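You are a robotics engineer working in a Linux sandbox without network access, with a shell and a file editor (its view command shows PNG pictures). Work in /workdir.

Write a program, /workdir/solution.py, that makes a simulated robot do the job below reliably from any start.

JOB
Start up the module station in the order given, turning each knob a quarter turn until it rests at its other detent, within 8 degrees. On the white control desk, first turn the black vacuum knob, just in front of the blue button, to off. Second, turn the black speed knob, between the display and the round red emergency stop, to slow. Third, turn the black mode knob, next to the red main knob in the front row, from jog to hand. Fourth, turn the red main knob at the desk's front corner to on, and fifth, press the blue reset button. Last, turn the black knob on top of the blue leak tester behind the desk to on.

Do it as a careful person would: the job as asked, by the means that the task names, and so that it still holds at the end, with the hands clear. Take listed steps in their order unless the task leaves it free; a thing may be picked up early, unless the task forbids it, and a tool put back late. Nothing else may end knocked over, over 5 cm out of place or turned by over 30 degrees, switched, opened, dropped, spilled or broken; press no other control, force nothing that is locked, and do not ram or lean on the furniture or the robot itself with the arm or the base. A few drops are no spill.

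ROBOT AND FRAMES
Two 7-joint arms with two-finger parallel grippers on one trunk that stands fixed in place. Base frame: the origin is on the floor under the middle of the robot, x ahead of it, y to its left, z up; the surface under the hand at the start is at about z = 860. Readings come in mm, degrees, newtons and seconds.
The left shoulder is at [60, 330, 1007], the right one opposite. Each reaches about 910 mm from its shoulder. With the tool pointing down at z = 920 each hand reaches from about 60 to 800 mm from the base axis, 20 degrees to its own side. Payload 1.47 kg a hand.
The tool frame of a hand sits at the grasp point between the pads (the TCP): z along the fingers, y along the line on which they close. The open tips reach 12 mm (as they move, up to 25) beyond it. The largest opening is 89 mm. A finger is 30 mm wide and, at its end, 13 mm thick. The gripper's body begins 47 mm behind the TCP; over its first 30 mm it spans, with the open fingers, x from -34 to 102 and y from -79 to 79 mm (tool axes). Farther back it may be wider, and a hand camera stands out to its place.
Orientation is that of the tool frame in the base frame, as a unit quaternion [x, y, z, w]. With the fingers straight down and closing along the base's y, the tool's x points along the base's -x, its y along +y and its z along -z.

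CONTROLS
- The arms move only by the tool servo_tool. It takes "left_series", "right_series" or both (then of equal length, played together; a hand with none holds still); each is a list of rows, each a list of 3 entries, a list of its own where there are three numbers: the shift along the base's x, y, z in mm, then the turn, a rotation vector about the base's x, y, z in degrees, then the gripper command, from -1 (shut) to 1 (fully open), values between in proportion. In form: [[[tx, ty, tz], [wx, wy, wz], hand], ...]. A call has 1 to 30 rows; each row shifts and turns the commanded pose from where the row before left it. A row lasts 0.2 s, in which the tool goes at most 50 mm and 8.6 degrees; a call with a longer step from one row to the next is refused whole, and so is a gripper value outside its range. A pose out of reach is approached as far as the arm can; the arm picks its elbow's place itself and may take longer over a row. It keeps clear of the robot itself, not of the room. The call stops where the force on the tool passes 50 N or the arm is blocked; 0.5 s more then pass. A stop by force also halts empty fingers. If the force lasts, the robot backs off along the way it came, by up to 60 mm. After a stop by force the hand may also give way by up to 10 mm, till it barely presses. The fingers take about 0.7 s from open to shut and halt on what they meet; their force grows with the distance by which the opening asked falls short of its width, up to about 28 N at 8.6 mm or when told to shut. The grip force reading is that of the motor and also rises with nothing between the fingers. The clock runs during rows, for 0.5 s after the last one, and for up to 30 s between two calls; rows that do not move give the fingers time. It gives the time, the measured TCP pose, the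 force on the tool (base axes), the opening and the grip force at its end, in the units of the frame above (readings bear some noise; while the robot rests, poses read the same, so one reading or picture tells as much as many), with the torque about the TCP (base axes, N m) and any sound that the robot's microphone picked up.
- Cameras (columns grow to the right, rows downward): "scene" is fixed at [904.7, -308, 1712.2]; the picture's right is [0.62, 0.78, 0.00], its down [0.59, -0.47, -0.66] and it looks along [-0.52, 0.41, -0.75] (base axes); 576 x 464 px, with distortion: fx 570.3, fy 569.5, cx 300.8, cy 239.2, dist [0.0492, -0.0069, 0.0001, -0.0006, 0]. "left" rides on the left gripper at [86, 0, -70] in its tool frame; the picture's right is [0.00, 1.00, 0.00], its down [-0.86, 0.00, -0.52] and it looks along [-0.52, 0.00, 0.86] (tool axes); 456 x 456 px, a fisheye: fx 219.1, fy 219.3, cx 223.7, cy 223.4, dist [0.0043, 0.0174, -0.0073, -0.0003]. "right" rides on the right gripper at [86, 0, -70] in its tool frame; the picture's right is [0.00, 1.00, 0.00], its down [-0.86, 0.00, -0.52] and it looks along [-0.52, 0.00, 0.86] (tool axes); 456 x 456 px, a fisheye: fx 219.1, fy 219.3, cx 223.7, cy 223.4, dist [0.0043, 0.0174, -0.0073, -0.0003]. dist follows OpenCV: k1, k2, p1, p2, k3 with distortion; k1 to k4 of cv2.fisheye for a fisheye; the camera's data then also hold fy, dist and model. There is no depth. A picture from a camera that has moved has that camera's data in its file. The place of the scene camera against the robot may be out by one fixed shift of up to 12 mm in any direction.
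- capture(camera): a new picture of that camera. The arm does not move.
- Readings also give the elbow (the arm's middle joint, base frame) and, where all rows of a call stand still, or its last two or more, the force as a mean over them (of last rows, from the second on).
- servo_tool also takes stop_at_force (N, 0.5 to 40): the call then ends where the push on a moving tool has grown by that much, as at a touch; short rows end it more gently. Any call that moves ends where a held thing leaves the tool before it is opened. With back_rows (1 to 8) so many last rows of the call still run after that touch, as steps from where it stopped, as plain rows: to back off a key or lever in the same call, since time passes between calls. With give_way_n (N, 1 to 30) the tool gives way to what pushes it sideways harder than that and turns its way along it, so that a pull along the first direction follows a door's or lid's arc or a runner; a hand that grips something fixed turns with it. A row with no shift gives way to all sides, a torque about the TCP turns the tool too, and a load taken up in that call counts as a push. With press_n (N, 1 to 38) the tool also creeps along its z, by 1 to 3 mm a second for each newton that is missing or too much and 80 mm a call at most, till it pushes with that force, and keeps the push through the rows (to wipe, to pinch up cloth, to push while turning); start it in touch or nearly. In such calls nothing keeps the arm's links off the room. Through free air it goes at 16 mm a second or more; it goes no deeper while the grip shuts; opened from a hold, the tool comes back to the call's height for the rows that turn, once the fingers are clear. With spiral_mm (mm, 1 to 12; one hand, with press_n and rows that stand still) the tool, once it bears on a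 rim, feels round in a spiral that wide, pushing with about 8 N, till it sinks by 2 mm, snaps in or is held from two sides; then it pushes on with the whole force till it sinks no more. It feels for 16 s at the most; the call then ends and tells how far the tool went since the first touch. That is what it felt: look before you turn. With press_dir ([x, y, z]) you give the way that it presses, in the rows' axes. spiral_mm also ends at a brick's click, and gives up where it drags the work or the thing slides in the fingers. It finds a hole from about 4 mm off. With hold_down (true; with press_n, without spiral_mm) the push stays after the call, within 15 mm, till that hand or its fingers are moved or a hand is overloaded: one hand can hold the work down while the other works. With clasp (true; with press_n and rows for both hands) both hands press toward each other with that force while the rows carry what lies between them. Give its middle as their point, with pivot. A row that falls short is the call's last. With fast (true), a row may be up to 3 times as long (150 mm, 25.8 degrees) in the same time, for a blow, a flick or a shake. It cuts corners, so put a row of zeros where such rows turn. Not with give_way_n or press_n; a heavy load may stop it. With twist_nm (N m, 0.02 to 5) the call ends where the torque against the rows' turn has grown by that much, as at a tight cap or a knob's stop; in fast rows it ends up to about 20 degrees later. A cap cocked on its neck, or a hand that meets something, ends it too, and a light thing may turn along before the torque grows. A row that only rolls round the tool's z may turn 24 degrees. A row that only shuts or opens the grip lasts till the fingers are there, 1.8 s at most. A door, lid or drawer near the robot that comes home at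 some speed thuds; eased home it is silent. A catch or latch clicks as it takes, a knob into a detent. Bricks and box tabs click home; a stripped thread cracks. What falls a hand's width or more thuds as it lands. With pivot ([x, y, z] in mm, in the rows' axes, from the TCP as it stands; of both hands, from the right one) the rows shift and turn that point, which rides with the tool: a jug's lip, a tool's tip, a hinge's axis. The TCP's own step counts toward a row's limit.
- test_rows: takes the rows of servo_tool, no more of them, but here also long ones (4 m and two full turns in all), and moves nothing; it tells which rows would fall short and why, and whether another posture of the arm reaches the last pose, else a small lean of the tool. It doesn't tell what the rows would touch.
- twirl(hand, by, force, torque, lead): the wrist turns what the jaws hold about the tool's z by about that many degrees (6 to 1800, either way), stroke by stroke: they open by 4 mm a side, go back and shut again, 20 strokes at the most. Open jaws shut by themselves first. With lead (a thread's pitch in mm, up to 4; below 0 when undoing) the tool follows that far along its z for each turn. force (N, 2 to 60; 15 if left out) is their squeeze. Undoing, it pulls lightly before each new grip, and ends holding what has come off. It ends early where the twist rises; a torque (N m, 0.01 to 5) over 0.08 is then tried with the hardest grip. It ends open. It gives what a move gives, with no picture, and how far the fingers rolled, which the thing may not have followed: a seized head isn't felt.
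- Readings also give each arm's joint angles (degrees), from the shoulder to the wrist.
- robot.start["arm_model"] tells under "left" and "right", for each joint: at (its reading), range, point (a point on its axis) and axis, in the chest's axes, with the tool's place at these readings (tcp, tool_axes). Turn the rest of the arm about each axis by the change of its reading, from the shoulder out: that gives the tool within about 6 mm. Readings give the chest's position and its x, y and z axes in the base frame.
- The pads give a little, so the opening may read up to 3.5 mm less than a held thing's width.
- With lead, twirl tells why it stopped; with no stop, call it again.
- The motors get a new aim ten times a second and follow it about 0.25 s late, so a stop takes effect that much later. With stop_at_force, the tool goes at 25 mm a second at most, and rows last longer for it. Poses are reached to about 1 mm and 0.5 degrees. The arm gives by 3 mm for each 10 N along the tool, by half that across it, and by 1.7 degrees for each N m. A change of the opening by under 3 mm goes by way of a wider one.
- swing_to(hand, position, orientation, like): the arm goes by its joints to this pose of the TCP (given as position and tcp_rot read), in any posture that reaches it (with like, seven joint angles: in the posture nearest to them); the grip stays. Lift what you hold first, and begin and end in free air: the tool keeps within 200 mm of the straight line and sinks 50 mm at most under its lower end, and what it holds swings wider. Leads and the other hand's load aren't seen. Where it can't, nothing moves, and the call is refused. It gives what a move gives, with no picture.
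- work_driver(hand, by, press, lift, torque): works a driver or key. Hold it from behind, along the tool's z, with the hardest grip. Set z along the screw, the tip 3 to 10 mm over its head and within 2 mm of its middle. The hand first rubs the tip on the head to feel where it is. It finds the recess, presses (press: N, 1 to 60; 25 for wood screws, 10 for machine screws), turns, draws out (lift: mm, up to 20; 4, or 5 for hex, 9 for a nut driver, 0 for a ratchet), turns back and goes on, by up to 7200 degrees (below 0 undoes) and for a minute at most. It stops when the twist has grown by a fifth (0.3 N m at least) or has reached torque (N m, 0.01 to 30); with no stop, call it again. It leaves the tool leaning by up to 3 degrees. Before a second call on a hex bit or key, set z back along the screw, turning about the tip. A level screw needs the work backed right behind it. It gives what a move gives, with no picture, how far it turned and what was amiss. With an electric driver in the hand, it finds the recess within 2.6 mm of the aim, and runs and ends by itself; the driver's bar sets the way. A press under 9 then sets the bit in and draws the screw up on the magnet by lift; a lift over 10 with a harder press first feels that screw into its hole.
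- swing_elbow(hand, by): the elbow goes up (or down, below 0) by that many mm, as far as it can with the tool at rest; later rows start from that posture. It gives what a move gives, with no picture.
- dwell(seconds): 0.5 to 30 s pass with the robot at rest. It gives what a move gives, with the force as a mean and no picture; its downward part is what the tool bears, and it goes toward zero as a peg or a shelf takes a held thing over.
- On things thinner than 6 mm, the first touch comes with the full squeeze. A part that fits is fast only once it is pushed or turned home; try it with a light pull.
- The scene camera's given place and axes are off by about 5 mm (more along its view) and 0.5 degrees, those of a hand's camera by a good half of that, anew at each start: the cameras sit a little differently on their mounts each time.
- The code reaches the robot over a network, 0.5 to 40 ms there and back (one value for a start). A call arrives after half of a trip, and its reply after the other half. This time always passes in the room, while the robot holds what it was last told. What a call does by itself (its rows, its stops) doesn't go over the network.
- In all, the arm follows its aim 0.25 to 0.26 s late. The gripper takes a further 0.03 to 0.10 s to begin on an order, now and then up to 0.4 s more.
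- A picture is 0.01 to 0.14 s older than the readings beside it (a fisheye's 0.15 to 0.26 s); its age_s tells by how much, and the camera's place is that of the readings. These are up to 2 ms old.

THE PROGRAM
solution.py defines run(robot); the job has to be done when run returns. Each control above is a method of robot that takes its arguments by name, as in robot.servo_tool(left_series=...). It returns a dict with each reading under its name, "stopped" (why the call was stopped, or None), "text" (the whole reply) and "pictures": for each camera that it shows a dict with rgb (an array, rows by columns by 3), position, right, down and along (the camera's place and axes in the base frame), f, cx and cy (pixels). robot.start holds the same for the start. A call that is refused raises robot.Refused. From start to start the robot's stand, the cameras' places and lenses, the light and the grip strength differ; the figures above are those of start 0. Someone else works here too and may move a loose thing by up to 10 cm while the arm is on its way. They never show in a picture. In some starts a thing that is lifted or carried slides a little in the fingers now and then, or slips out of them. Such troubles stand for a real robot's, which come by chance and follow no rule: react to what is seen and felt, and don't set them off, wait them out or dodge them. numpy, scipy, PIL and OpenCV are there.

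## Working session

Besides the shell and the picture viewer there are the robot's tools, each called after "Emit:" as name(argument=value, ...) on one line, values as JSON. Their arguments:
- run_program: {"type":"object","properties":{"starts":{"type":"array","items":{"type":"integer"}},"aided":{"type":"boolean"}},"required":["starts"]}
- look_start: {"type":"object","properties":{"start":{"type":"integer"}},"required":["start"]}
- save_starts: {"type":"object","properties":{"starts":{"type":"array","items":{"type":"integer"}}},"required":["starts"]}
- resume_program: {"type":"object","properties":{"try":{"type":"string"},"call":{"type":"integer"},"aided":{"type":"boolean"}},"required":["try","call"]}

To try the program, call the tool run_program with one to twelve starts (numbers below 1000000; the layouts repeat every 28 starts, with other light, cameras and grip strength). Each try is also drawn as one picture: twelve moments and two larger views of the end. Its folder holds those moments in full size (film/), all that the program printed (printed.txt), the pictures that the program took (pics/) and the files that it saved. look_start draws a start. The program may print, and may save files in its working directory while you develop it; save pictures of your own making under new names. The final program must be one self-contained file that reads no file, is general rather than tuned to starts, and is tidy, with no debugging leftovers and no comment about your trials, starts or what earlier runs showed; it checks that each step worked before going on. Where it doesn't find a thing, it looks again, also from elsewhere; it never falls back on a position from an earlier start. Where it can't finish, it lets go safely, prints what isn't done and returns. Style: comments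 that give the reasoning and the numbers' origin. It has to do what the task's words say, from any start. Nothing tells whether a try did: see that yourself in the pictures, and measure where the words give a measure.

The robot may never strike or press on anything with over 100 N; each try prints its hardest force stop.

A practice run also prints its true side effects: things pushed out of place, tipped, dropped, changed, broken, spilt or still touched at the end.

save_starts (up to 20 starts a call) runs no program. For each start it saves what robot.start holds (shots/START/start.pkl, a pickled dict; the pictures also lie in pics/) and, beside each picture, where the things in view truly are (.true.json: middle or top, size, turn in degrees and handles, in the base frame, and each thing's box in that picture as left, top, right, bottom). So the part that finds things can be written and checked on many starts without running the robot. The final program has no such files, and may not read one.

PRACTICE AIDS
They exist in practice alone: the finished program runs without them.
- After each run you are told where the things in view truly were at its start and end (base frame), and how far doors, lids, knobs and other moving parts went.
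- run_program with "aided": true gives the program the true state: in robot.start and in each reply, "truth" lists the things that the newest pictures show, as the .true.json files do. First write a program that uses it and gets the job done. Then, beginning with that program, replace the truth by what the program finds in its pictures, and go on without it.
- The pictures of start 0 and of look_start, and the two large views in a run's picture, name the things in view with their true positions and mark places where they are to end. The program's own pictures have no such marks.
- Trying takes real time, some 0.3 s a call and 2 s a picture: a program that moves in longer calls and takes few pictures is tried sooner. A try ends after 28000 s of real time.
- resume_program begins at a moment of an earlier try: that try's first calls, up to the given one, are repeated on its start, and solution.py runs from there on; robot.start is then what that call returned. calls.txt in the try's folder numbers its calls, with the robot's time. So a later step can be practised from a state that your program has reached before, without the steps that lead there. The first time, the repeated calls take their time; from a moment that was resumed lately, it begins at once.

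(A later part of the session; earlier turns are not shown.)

View /workdir/v/a.png

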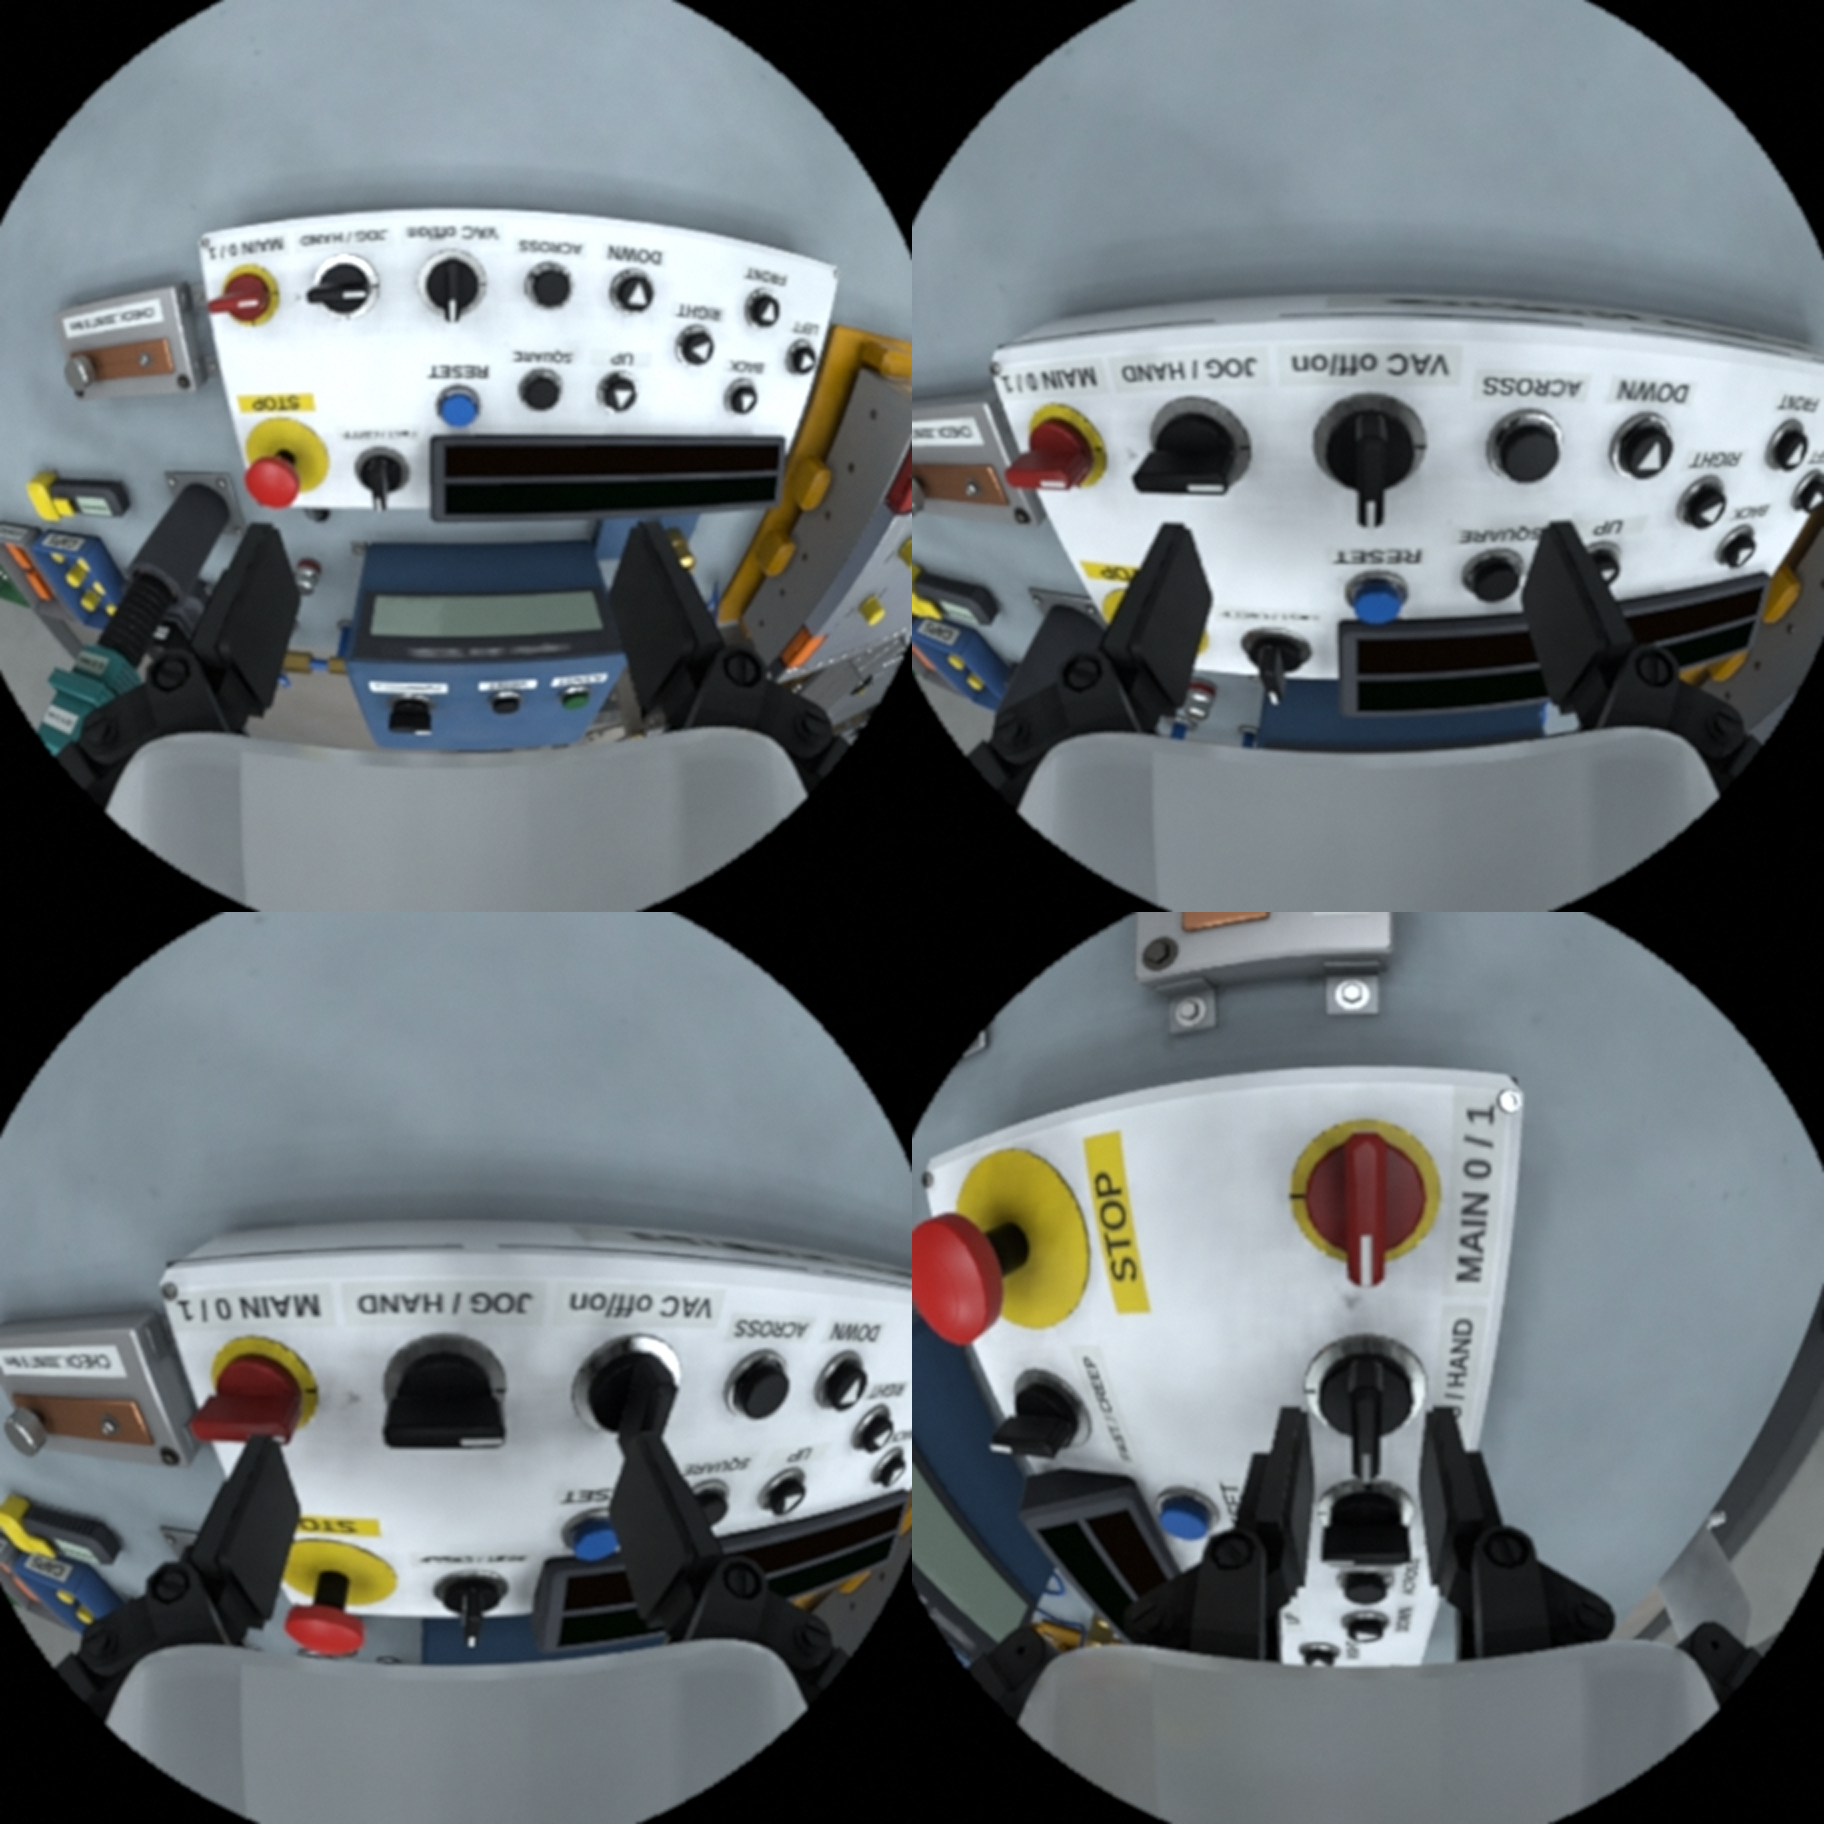

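View /workdir/v/b.png

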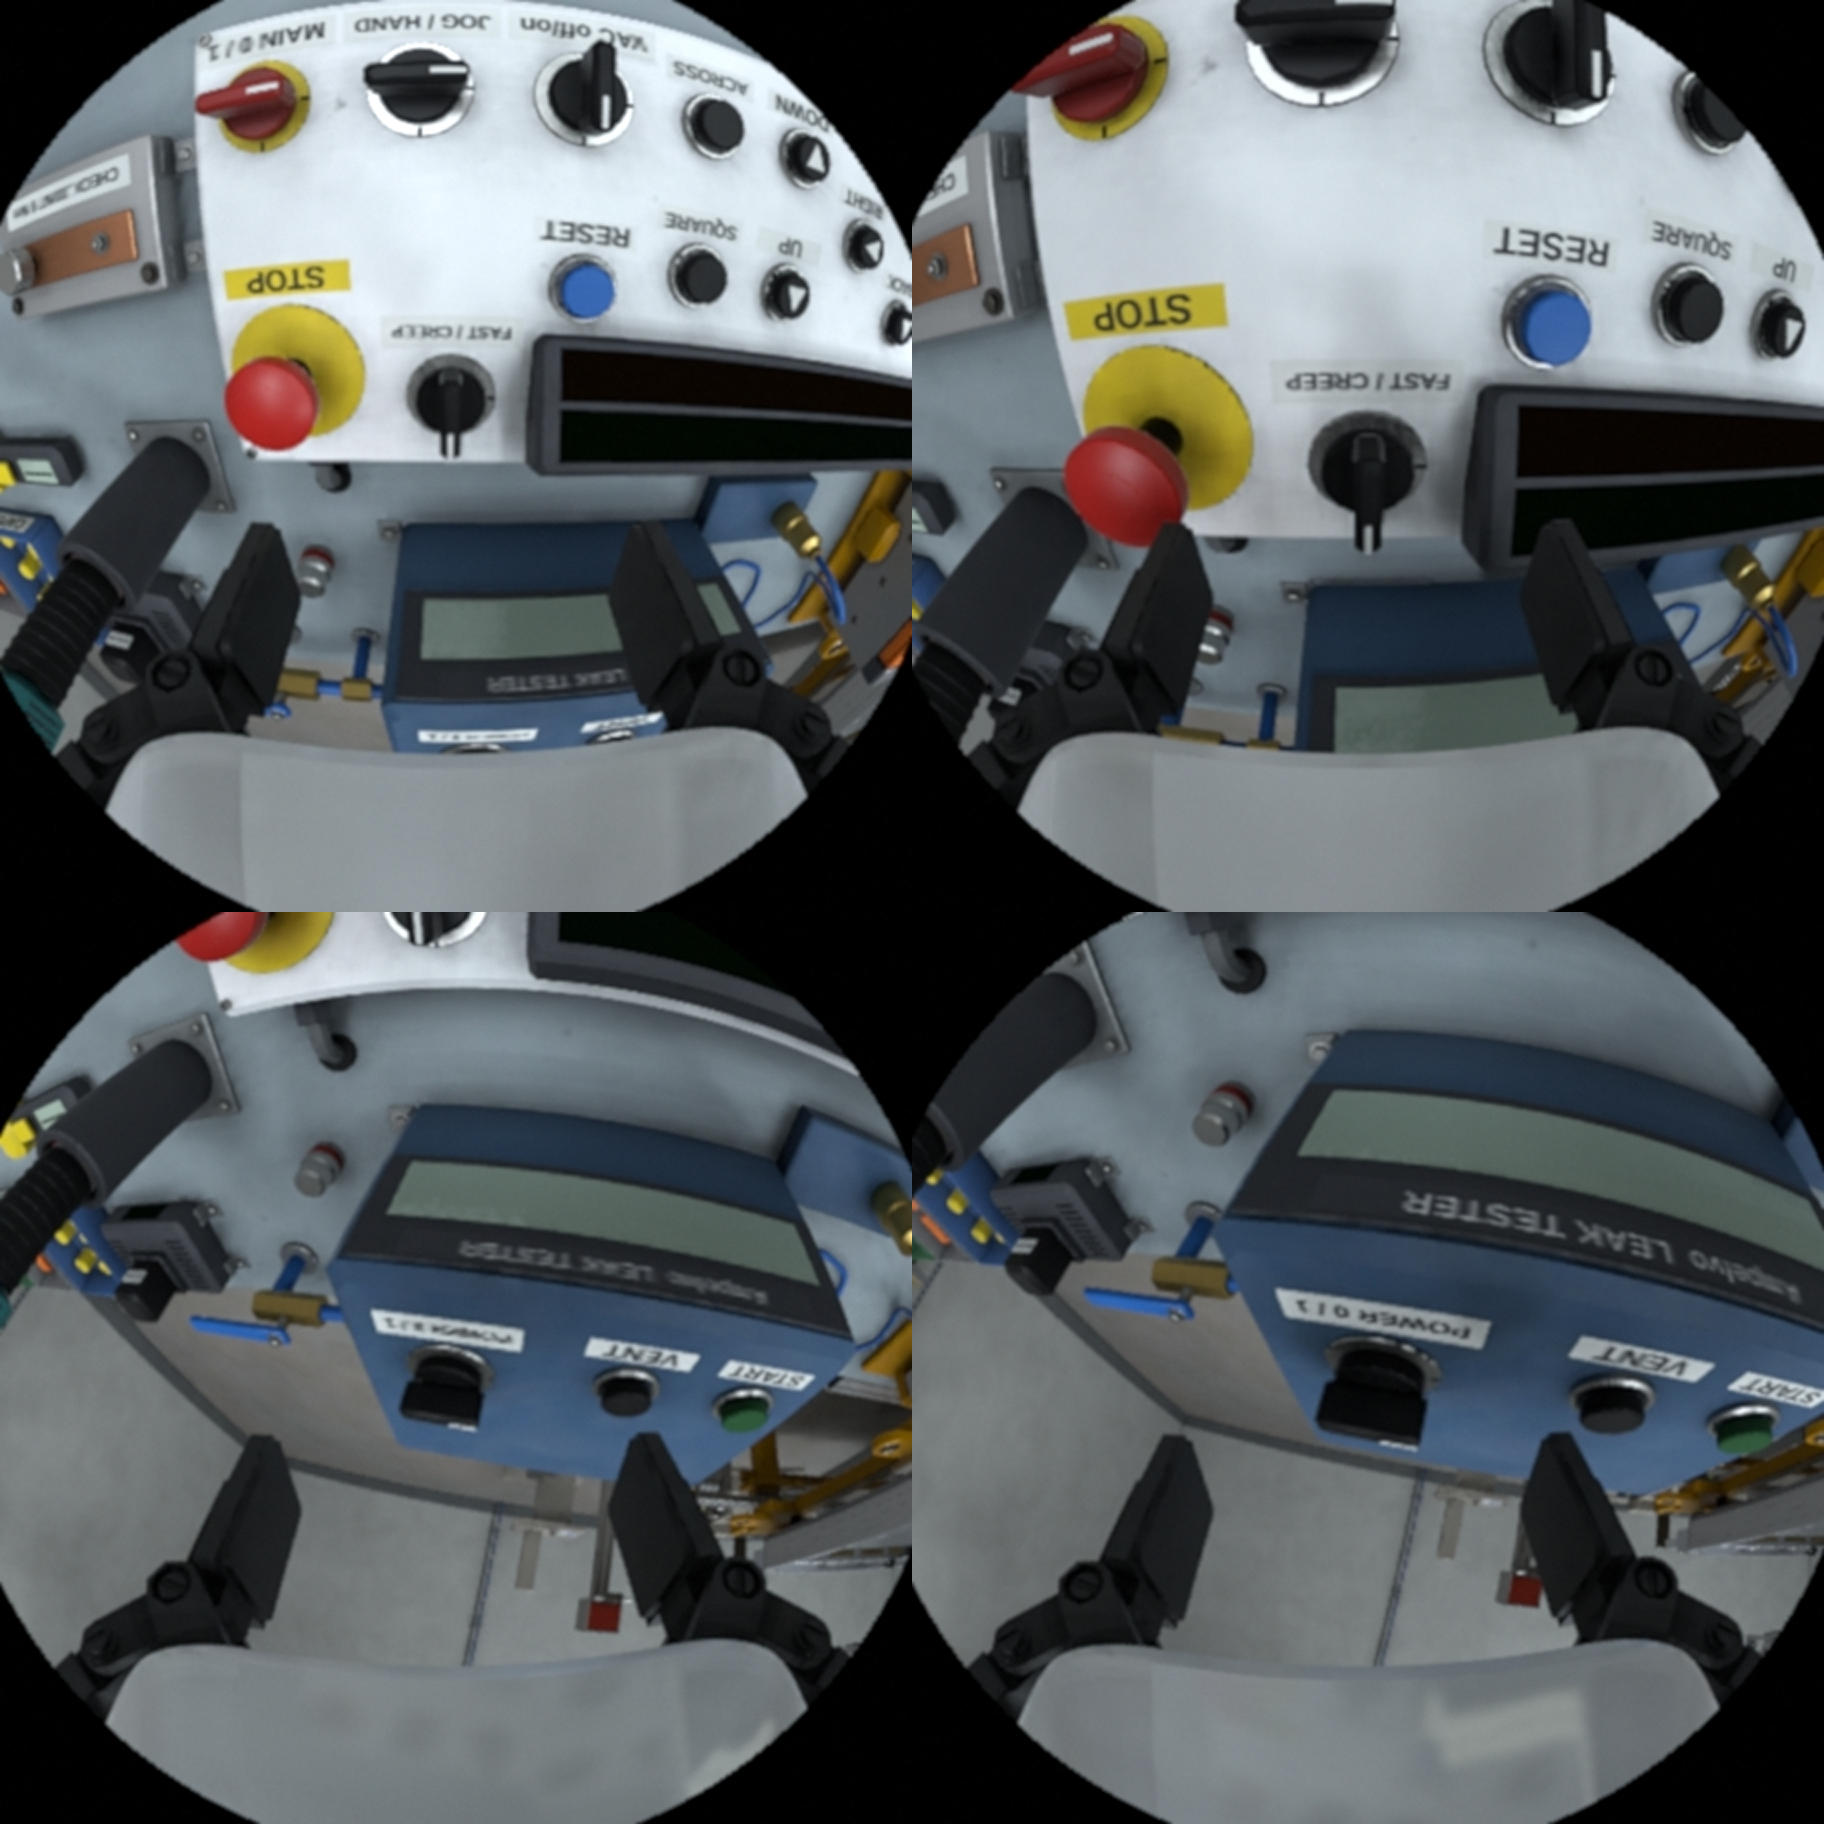

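View /workdir/v/c.png

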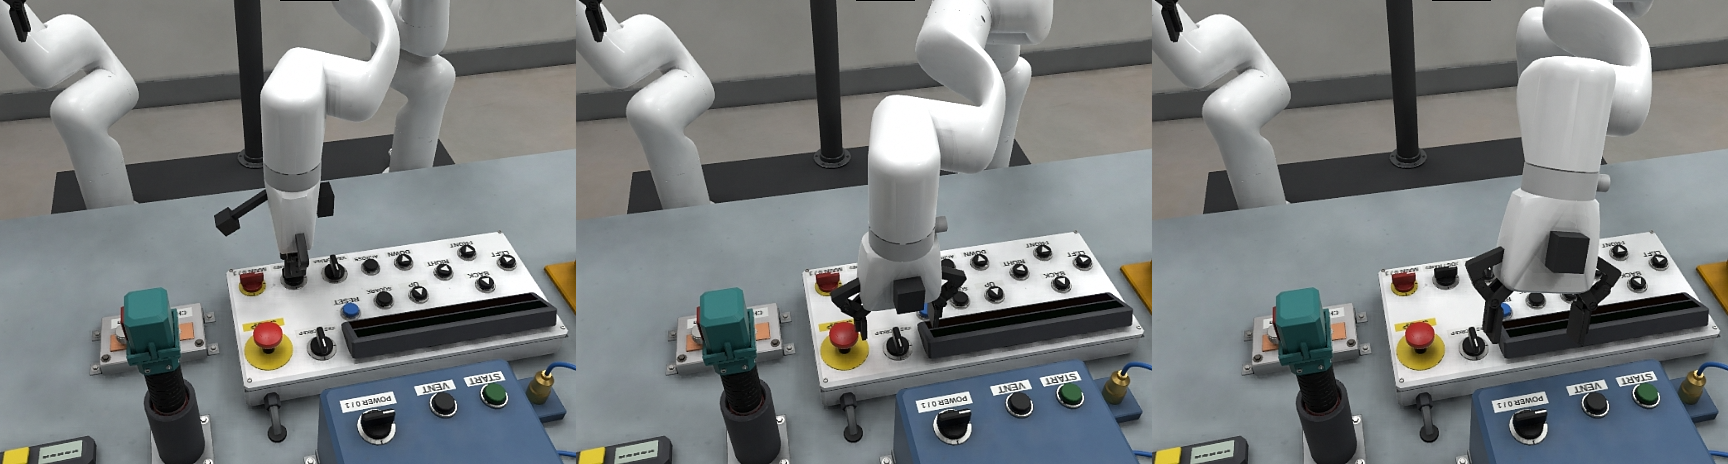

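```bash
cd /workdir; cat > geo.py <<'E'
import numpy as np, cv2, pickle
def project(pic,P):
    P=np.asarray(P,float); d=P-np.asarray(pic['position'])
    x=d@np.asarray(pic['right']); y=d@np.asarray(pic['down']); z=d@np.asarray(pic['along']); k=pic['dist']
    if pic['model']=='fisheye':
        r=np.hypot(x,y)+1e-9; t=np.arctan2(r,z); t2=t*t
        s=t*(1+t2*(k[0]+t2*(k[1]+t2*(k[2]+t2*k[3]))))/r; u,v=x*s,y*s
    else:
        x=x/z;y=y/z;r2=x*x+y*y; s=1+r2*(k[0]+r2*(k[1]+r2*k[4]))
        u=x*s+2*k[2]*x*y+k[3]*(r2+2*x*x); v=y*s+k[2]*(r2+2*y*y)+2*k[3]*x*y
    return np.stack([pic['f']*u+pic['cx'],pic['fy']*v+pic['cy']],-1)
def ray(pic,uv):
    K=np.array([[pic['f'],0,pic['cx']],[0,pic['fy'],pic['cy']],[0,0,1]]); p=np.array(uv,float).reshape(-1,1,2)
    n=(cv2.fisheye.undistortPoints if pic['model']=='fisheye' else cv2.undistortPoints)(p,K,np.asarray(pic['dist'],float)).reshape(-1,2)
    d=n[:,:1]*pic['right']+n[:,1:]*pic['down']+pic['along']; return d/np.linalg.norm(d,axis=1,keepdims=True)
def tri(obs):
    A=0;b=0
    for pic,uv in obs:
        d=ray(pic,uv)[0]; M=np.eye(3)-np.outer(d,d); A=A+M; b=b+M@pic['position']
    return np.linalg.solve(A,b)
def onz(pic,uv,z):
    d=ray(pic,uv)[0]; return pic['position']+d*(z-pic['position'][2])/d[2]
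def ortho(pic,c,half,res):
    g=np.arange(-half,half+1e-6,res); X,Y=np.meshgrid(c[0]+g,c[1]+g,indexing='ij')
    uv=project(pic,np.stack([X,Y,np.full_like(X,c[2])],-1)).astype(np.float32)
    return cv2.remap(pic['rgb'],uv[...,0],uv[...,1],cv2.INTER_CUBIC)
E
cat > m1.py <<'E'
from geo import *
S={n:p for n,p,r in pickle.load(open('runs/003_start3/x_shots.pkl','rb'))}
h=lambda x,y:((x%912+.5)/2-.5,(y%912+.5)/2-.5)
print('mode ptr', tri([(S['vac0'],h(1205,488)),(S['mode0'],h(481,1441)),(S['speed0'],h(447,70)),(S['over'],h(352,295))]))
print('vac ptr', tri([(S['vac0'],h(1370,512)),(S['speed0'],h(606,110)),(S['speed0b'],h(1596,71))]))
print('main ptr', tri([(S['mode90c'],h(1366,1260)),(S['speed0'],h(262,90)),(S['speed0b'],h(1091,44))]))
print('reset', tri([(S['vac0'],h(1378,603)),(S['speed0'],h(588,291)),(S['speed0b'],h(1556,328)),(S['mode90c'],h(1184,1520))]))
print('disp corner near top', tri([(S['vac0'],h(1357,643)),(S['speed0'],h(562,350)),(S['speed0b'],h(1519,407))]))
print('disp corner far top', tri([(S['vac0'],h(1357,711)),(S['speed0'],h(559,462)),(S['speed0b'],h(1512,554))]))
print('disp corner outer', tri([(S['vac0'],h(1345,716)),(S['speed0'],h(541,472)),(S['speed0b'],h(1488,572))]))
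print('leak ptr', tri([(S['leak0'],h(462,1426)),(S['leak1'],h(1398,1443)),(S['over'],h(423,732))]))
print('leak corner', onz(S['leak0'],h(328,1262),1010),onz(S['leak0'],h(853,1340),1010),onz(S['leak0'],h(398,1445),1010))
ims=[]
for n,c in [('speed0',(465,-19)),('mode90c',(465,-84)),('speed0b',(547,50)),('speed0b',(600,-6))]:
  for z in (917,925,945):
    im=ortho(S[n],(*c,z),40,.2).copy()
    for k in range(0,401,50): cv2.line(im,(k,0),(k,400),(0,255,0),1); cv2.line(im,(0,k),(400,k),(0,255,0),1)
    ims.append(im)
cv2.imwrite('v/a.png',np.hstack([np.vstack(ims[i:i+3]) for i in range(0,12,3)])[...,::-1])
E
python3 m1.py
```

```text
mode ptr [464.17006185  -6.57636294 943.98865827]
vac ptr [473.66684128  48.97850498 944.00096837]
main ptr [463.02575268 -73.10591993 941.4410191 ]
reset [547.45370952  53.88042514 921.78722479]
disp corner near top [571.70681111  43.23109109 929.54029629]
disp corner far top [616.29280307  43.46382246 948.03644302]
disp corner outer [622.02099585  36.15893471 948.90262071]
leak ptr [ 776.57688047   24.66066955 1038.24516867]
leak corner [ 712.02101902  -28.95033324 1010.        ] [ 707.75234216  175.09696564 1010.        ] [ 896.87734934  -30.34334105 1010.        ]
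```

View /workdir/v/a.png

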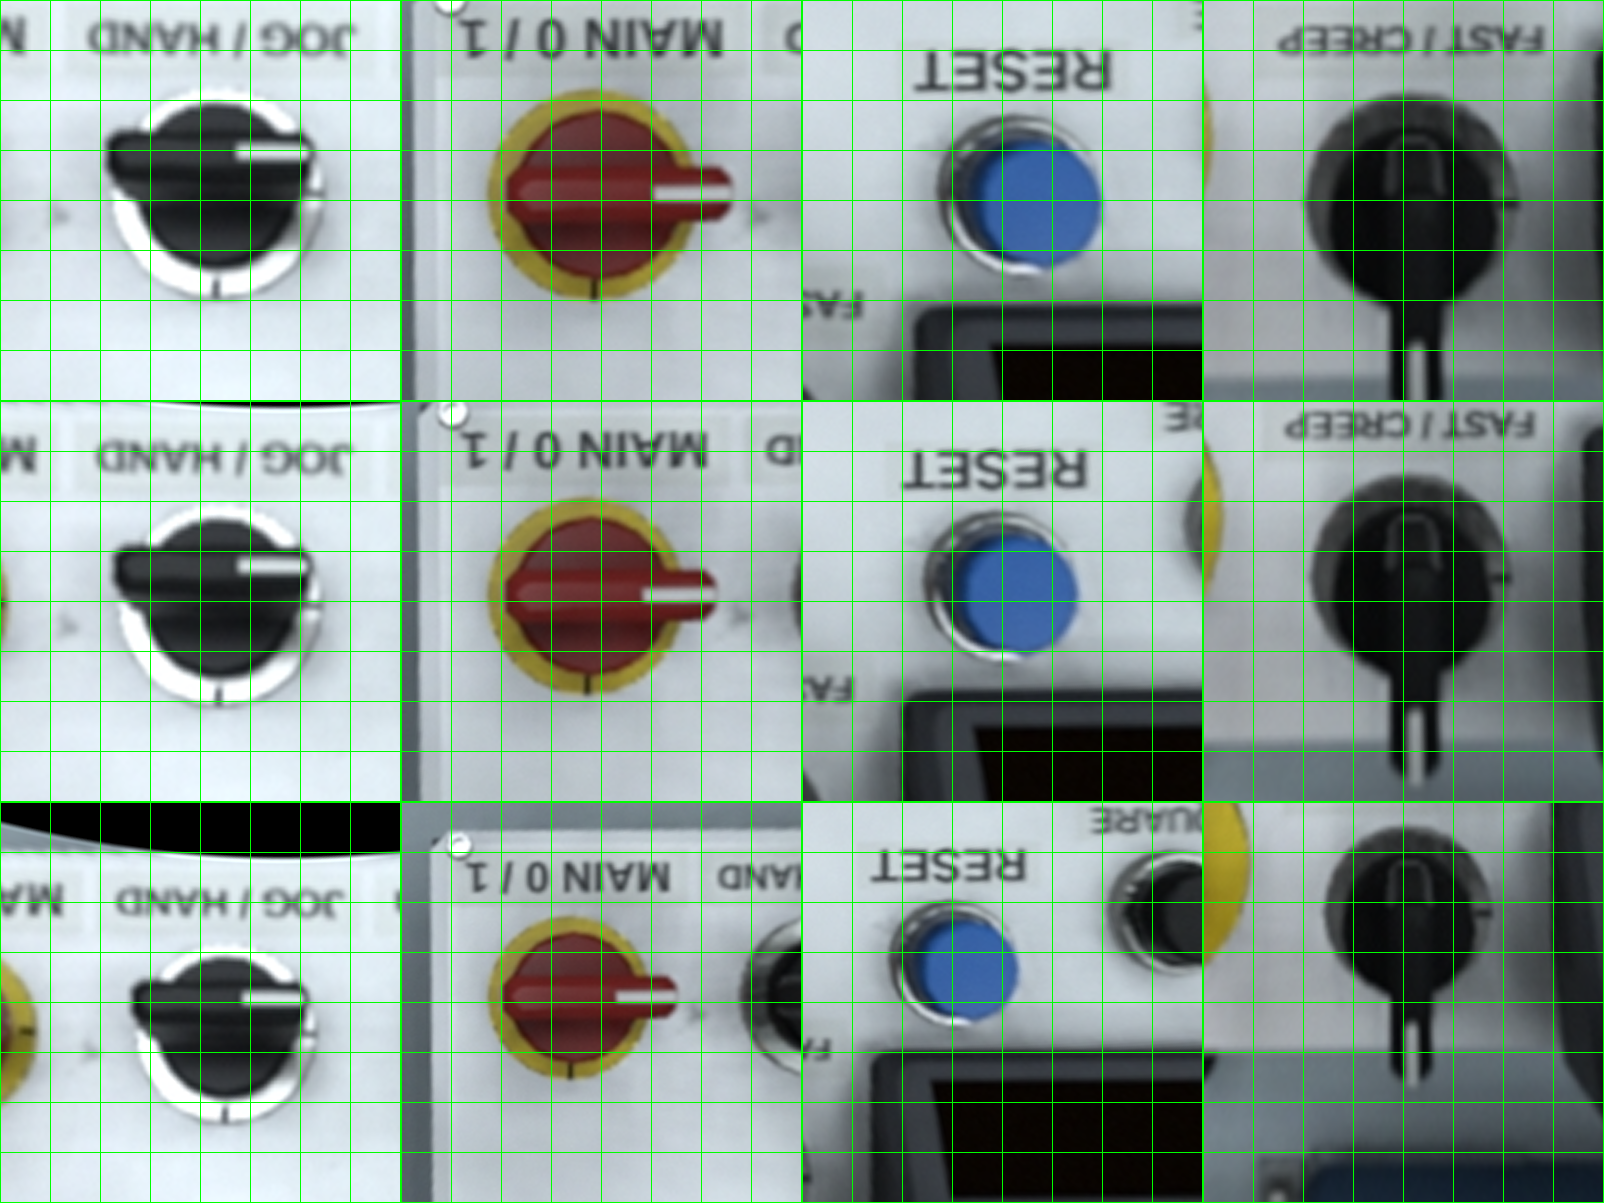

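```bash
cd /workdir; cat > lib2.py <<'E'
import numpy as np, pickle, cv2
from scipy.spatial.transform import Rotation as Rot
DOWN=Rot.from_quat([0,1,0,0])
def ori(yaw=0,lean=0,az=0):
    ax=np.array([np.sin(np.radians(az)),-np.cos(np.radians(az)),0])
    return Rot.from_rotvec(ax*np.radians(lean))*Rot.from_euler('z',yaw,degrees=True)*DOWN
def G(mm): return float(np.clip(mm/44.5-1,-1,1))
class A:
    def __init__(s,robot):
        s.r=robot; s.last=robot.start; s.g={'left':1,'right':1}; s.n=0; s.shots=[]
        s.cmd={h:s.meas(h) for h in s.g}
    def meas(s,h='left'): return np.array(s.last[h+'_position']),Rot.from_quat(s.last[h+'_tcp_rot'])
    def rows(s,p,R,g,h='left',step=40,ang=8,hold=0):
        p0,R0=s.cmd[h]; d=np.array(p,float)-p0; w=(R*R0.inv()).as_rotvec(degrees=True)
        n=int(max(1,np.ceil(np.linalg.norm(d)/step),np.ceil(np.linalg.norm(w)/ang)))
        return [[(d/n).tolist(),(w/n).tolist(),g]]*n+[[[0,0,0],[0,0,0],g]]*hold
    def go(s,p,R=None,g=None,h='left',step=40,ang=8,hold=0,tag='',**k):
        if R is None: R=s.cmd[h][1]
        if g is None: g=s.g[h]
        s.g[h]=g
        rows=s.rows(p,R,g,h,step,ang,hold)
        for i in range(0,len(rows),30):
            s.last=s.r.servo_tool(**{h+'_series':rows[i:i+30]},**k)
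            if s.last['stopped']: break
        s.cmd[h]=s.meas(h) if s.last['stopped'] else (np.array(p,float),R)
        s.show(h,p,R,tag); return s.last
    def show(s,h='left',p=None,R=None,tag=''):
        L=s.last; m,M=s.meas(h)
        print(tag,'t',L['t'],'err',np.round(m-p,1),np.round((M*R.inv()).as_rotvec(degrees=True),1),'F',L[h+'_ft_force'],'T',L[h+'_torque'],'op',L[h+'_opening'],L[h+'_grip_force'],'q4',L[h+'_joint angles'][3],L['stopped'] or '',[l for l in L['text'].split('\n') if not l.startswith(('left','right','chest','t:'))] or '',[k for k in L if not k.startswith(('left','right','chest')) and k not in('t','text','stopped','pictures','truth')] or '')
    def shot(s,name,cam='left'):
        r=s.r.capture(camera=cam); p=r['pictures'][cam]
        s.shots.append((name,p,{k:v for k,v in r.items() if k!='pictures'}))
        cv2.imwrite(f'x_{name}.png',p['rgb'][...,::-1]); pickle.dump(s.shots,open('x_shots.pkl','wb'))
        return r
E
cat > e2.py <<'E'
def run(robot):
    a=A(robot)
    T={t['name']:t for t in robot.start['truth']}
    P=lambda n:np.array(T[n].get('pivot',T[n]['centre']))
    a.go([300,-380,1270],h='right')
    for n,y0,y1 in (('vacuum',0,90),('speed',0,90),('mode',90,0),('main',90,0)):
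        c=P(n+' switch')
        a.go(c+[0,0,85],ori(y0),G(26),tag=n)
        a.go(c+[0,0,85],hold=3,tag='settle')
        a.go(c+[0,0,42],stop_at_force=8,tag='down')
        a.go(c+[0,0,42],g=-1,hold=3,tag='grip')
        if n=='vacuum':
            a.shot('grip'); a.shot('gs','scene')
            for y in np.arange(10,101,10): a.go(c+[0,0,42],ori(y),hold=2,tag=f'y{y}')
        else:
            a.go(c+[0,0,42],ori(y1),ang=6,hold=2,tag='turn')
        a.go(c+[0,0,42],ori(y1),g=G(26),hold=2,tag='open')
        a.go(c+[0,0,85],tag='up')
    c=P('reset button')
    a.go(c+[0,0,70],ori(0),-1,tag='reset')
    a.go(c+[0,0,20],stop_at_force=2,step=2,tag='touch')
    p=a.meas()[0]; print(p)
    for k in range(1,9): a.go(p-[0,0,k],hold=2,tag=f'press{k}')
    a.go(c+[0,0,70])
    lk=P('leak tester switch')
    az=np.degrees(np.arctan2(lk[1]-330,lk[0]-60))
    def pose(psi,lean,h):
        z=ori(0,lean,az).apply([0,0,1]); b=np.array([np.cos(np.radians(psi)),np.sin(np.radians(psi)),0])
        y=np.cross(b,z); y/=np.linalg.norm(y); x=np.cross(y,z)
        return lk+[0,0,h]-25*z,Rot.from_matrix(np.c_[x,y,z])
    a.go(c+[0,0,170])
    p,R=pose(90,29,60); a.go(p+[-100,30,10],R,G(30),tag='near')
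    a.go(p,R,tag='above'); a.shot('la')
    a.go(*pose(90,29,21),stop_at_force=8,tag='down'); a.shot('lb'); a.shot('lbs','scene')
    a.go(*pose(90,29,21),g=G(4),hold=3,tag='grip'); a.shot('lc')
    for psi in np.arange(80,-1,-10): a.go(*pose(psi,29,21),hold=2,tag=f'psi{psi}')
    a.shot('ld')
    a.go(*pose(0,29,21),g=G(30),hold=2)
    p,R=pose(0,29,21); a.go(p-60*R.apply([0,0,1]))
    a.shot('le')
E
cat lib2.py e2.py > solution.py
```

```text
(no output)
```

Emit:
run_program(starts=[3], aided=true)

```text
start 3: the program ran to its end; ended at 110 s after 73 calls; force stops 0; side effects: none; picture: runs/004_start3/film.png
truly, at the start (base frame, mm): vacuum switch middle [465.0, 46.0, 927.0], turned to 90.0 degrees (shut 0.0, open 90.0); speed switch middle [600.0, -6.0, 927.0], turned to 90.0 degrees (shut 0.0, open 90.0); mode switch middle [465.0, -19.0, 927.0], turned to 0.0 degrees (shut 0.0, open 90.0); main switch middle [465.0, -84.0, 927.0], turned to 0.0 degrees (shut 0.0, open 90.0); reset button middle [547.0, 50.0, 923.0], slid to -0.0 (shut 0.0, open 4.0); leak tester switch middle [780.0, 10.0, 1022.0], turned to 0.0 degrees (shut 0.0, open 90.0); swing across button middle [465.0, 105.0, 923.0], slid to -0.0 (shut 0.0, open 4.0); lower button middle [465.0, 160.0, 923.0], slid to -0.0 (shut 0.0, open 4.0); battery pack middle [682.0, -210.0, 1124.0], turned -90.0 degrees; teal pack release button middle [680.0, -233.0, 1125.0], turned to -0.0 degrees (shut 0.0, open 8.0); jog right button middle [498.0, 214.0, 923.0], slid to -0.0 (shut 0.0, open 4.0); emergency stop button middle [588.0, -79.0, 944.0], slid to 0.0 (shut 0.0, open 8.0); swing square button middle [535.0, 105.0, 923.0], slid to -0.0 (shut 0.0, open 4.0); jog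 front button middle [465.0, 267.0, 923.0], slid to -0.0 (shut 0.0, open 4.0); raise button middle [535.0, 160.0, 923.0], slid to -0.0 (shut 0.0, open 4.0); knurled nut middle [510.0, -275.0, 901.0], turned -90.0 degrees
truly, at the end (base frame, mm): vacuum switch middle [465.0, 46.0, 927.0], turned to -0.0 degrees (shut 0.0, open 90.0); speed switch middle [600.0, -6.0, 927.0], turned to -0.0 degrees (shut 0.0, open 90.0); mode switch middle [465.0, -19.0, 927.0], turned to 90.0 degrees (shut 0.0, open 90.0); main switch middle [465.0, -84.0, 927.0], turned to 90.0 degrees (shut 0.0, open 90.0); reset button middle [547.0, 50.0, 923.0], slid to -0.0 (shut 0.0, open 4.0); leak tester switch middle [780.0, 10.0, 1022.0], turned to 89.5 degrees (shut 0.0, open 90.0); vent button middle [770.0, 90.0, 1018.0], slid to -0.0 (shut 0.0, open 4.0); leak test start button middle [770.0, 150.0, 1018.0], slid to -0.0 (shut 0.0, open 4.0); battery pack middle [682.0, -210.0, 1124.0], turned -90.0 degrees; emergency stop button middle [588.0, -79.0, 944.0], slid to 0.0 (shut 0.0, open 8.0); cordless nutrunner middle [680.0, -210.0, 986.0], turned -90.0 degrees; steel blanking cap middle [765.0, -110.0, 878.0], turned -90.0 degrees; teal pack release button middle [680.0, -233.0, 1125.0], turned to -0.0 degrees (shut 0.0, open 8.0); swing square button middle [535.0, 105.0, 923.0], slid to -0.0 (shut 0.0, open 4.0); air valve lever middle [875.0, -195.0, 949.0], turned to 0.0 degrees (shut 0.0, open 90.0); raise button middle [535.0, 160.0, 923.0], slid to -0.0 (shut 0.0, open 4.0)
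truly, parts that move: vacuum switch turns from 0 (shut) to 90 (open) degrees: 90 at the start, -0 to 90 on the way, -0 at the end; speed switch turns from 0 (shut) to 90 (open) degrees: 90 at the start, -0 to 90 on the way, -0 at the end; mode switch turns from 0 (shut) to 90 (open) degrees: 0 at the start, 0 to 90 on the way, 90 at the end; main switch turns from 0 (shut) to 90 (open) degrees: 0 at the start, 0 to 90 on the way, 90 at the end; reset button slides from 0 (shut) to 4 (open) mm: -0 at the start, -0 to 4 on the way, -0 at the end; leak tester switch turns from 0 (shut) to 90 (open) degrees: 0 at the start, 0 to 89.5 on the way, 89.5 at the end; swing across button slides from 0 (shut) to 4 (open) mm: -0 at the start, -0 to -0 on the way, -0 at the end; lower button slides from 0 (shut) to 4 (open) mm: -0 at the start, -0 to -0 on the way, -0 at the end
0.5  2.5] [ 0.  -0.1  0. ] F [-1.4, 1.4, 7.3] T [0.04, 0.05, 0.01] op 0.0 15.0 q4 96.9   
press5 t 81.2 err [-0.4  0.5  3.3] [ 0.  -0.1  0. ] F [-2.2, 1.9, 8.0] T [0.03, 0.08, -0.01] op 0.0 15.2 q4 96.9   
press6 t 82.4 err [-0.4  0.5  4.3] [ 0.  -0.1  0. ] F [-1.3, 1.9, 9.6] T [0.06, 0.05, -0.01] op 0.0 15.2 q4 96.9   
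press7 t 83.5 err [-0.4  0.5  5.3] [-0.1 -0.1 -0. ] F [-3.5, 2.6, 10.8] T [0.02, 0.11, 0.01] op 0.0 14.7 q4 96.9   
press8 t 84.6 err [-0.3  0.4  6.3] [ 0.  -0.1  0. ] F [-3.4, 3.8, 12.3] T [0.11, 0.12, -0.01] op 0.0 15.2 q4 96.9   
 t 85.5 err [-0.1 -1.3 -1.5] [0. 0. 0.] F [-0.3, -0.5, -0.1] T [0.02, -0.02, 0.01] op 0.0 17.0 q4 91.1   
 t 86.8 err [-0.2 -1.  -3.6] [0. 0. 0.] F [-0.4, -0.8, 0.0] T [-0.03, 0.02, -0.03] op 0.0 17.1 q4 73.7   
near t 89.7 err [-0.3  0.1 -0.5] [-0.2 -0.1  0.1] F [-1.1, 0.0, 0.9] T [0.01, -0.01, 0.01] op 29.9 0.1 q4 84.7   
above t 91.2 err [-0.8  2.8  1.3] [-0.2 -0.2 -0. ] F [-0.6, 0.2, -0.5] T [0.01, 0.02, 0.02] op 29.9 0.2 q4 36.3   
down t 93.3 err [-0.2  1.4 -0.3] [-0.1 -0.1 -0.1] F [0.5, -0.9, -0.5] T [0.0, 0.0, 0.02] op 29.9 0.1 q4 50.7   
grip t 94.9 err [ 0.6  2.6 -0.2] [-0.1 -0.2  0. ] F [3.9, -0.8, 0.4] T [0.04, 0.01, -0.01] op 12.8 18.3 q4 50.4   
psi80 t 96.2 err [ 1.3  2.5 -1. ] [-0.6 -0.4  0.3] F [6.7, -0.1, -0.5] T [-0.19, 0.0, 0.1] op 12.8 18.2 q4 51.3   
psi70 t 97.6 err [ 2.   2.  -0.2] [-0.3 -0.1  0.3] F [7.9, -1.0, 0.1] T [-0.24, 0.02, 0.08] op 12.0 16.5 q4 50.1   
psi60 t 98.9 err [2.  2.2 0.8] [-0.4 -0.4  0.1] F [9.9, -1.8, 0.8] T [-0.01, -0.12, 0.05] op 11.5 15.6 q4 50.4   
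psi50 t 100.2 err [1.8 1.9 1.9] [-0.4 -0.6  0. ] F [8.8, -1.5, 1.8] T [0.0, -0.11, 0.07] op 11.5 15.2 q4 50.8   
psi40 t 101.5 err [1.8 1.8 2.9] [-0.2 -0.7  0.1] F [8.1, -0.6, 3.2] T [-0.03, -0.08, 0.06] op 10.9 15.2 q4 50.8   
psi30 t 102.8 err [1.8 1.6 3.9] [-0.2 -0.8  0.3] F [7.7, -0.4, 4.2] T [-0.04, -0.13, 0.06] op 10.9 14.9 q4 51.0   
psi20 t 104.7 err [1.4 1.3 5. ] [-0.2 -1.   0.1] F [7.3, -1.3, 4.5] T [0.01, -0.16, 0.09] op 10.5 20.8 q4 51.0   
psi10 t 106.0 err [1.4 1.  5.9] [-0.1 -0.8  0.1] F [4.3, 0.1, 5.7] T [-0.04, -0.21, 0.01] op 10.5 20.9 q4 50.2   
psi0 t 107.3 err [1.3 0.5 6.7] [-0.2 -0.7  0.1] F [7.5, -1.2, 5.4] T [-0.05, -0.16, 0.04] op 9.8 21.1 q4 49.7  ['heard: click'] ['heard']
 t 109.1 err [1.3 0.6 6.7] [-0.1 -0.8  0.2] F [-0.3, -0.5, 0.6] T [-0.01, -0.01, 0.03] op 30.3 0.0 q4 49.6   
 t 110.0 err [-0.2 -0.5 -0.7] [ 0.   0.1 -0.3] F [-0.4, -0.7, -0.1] T [-0.01, 0.02, 0.02] op 30.3 0.1 q4 53.9
```

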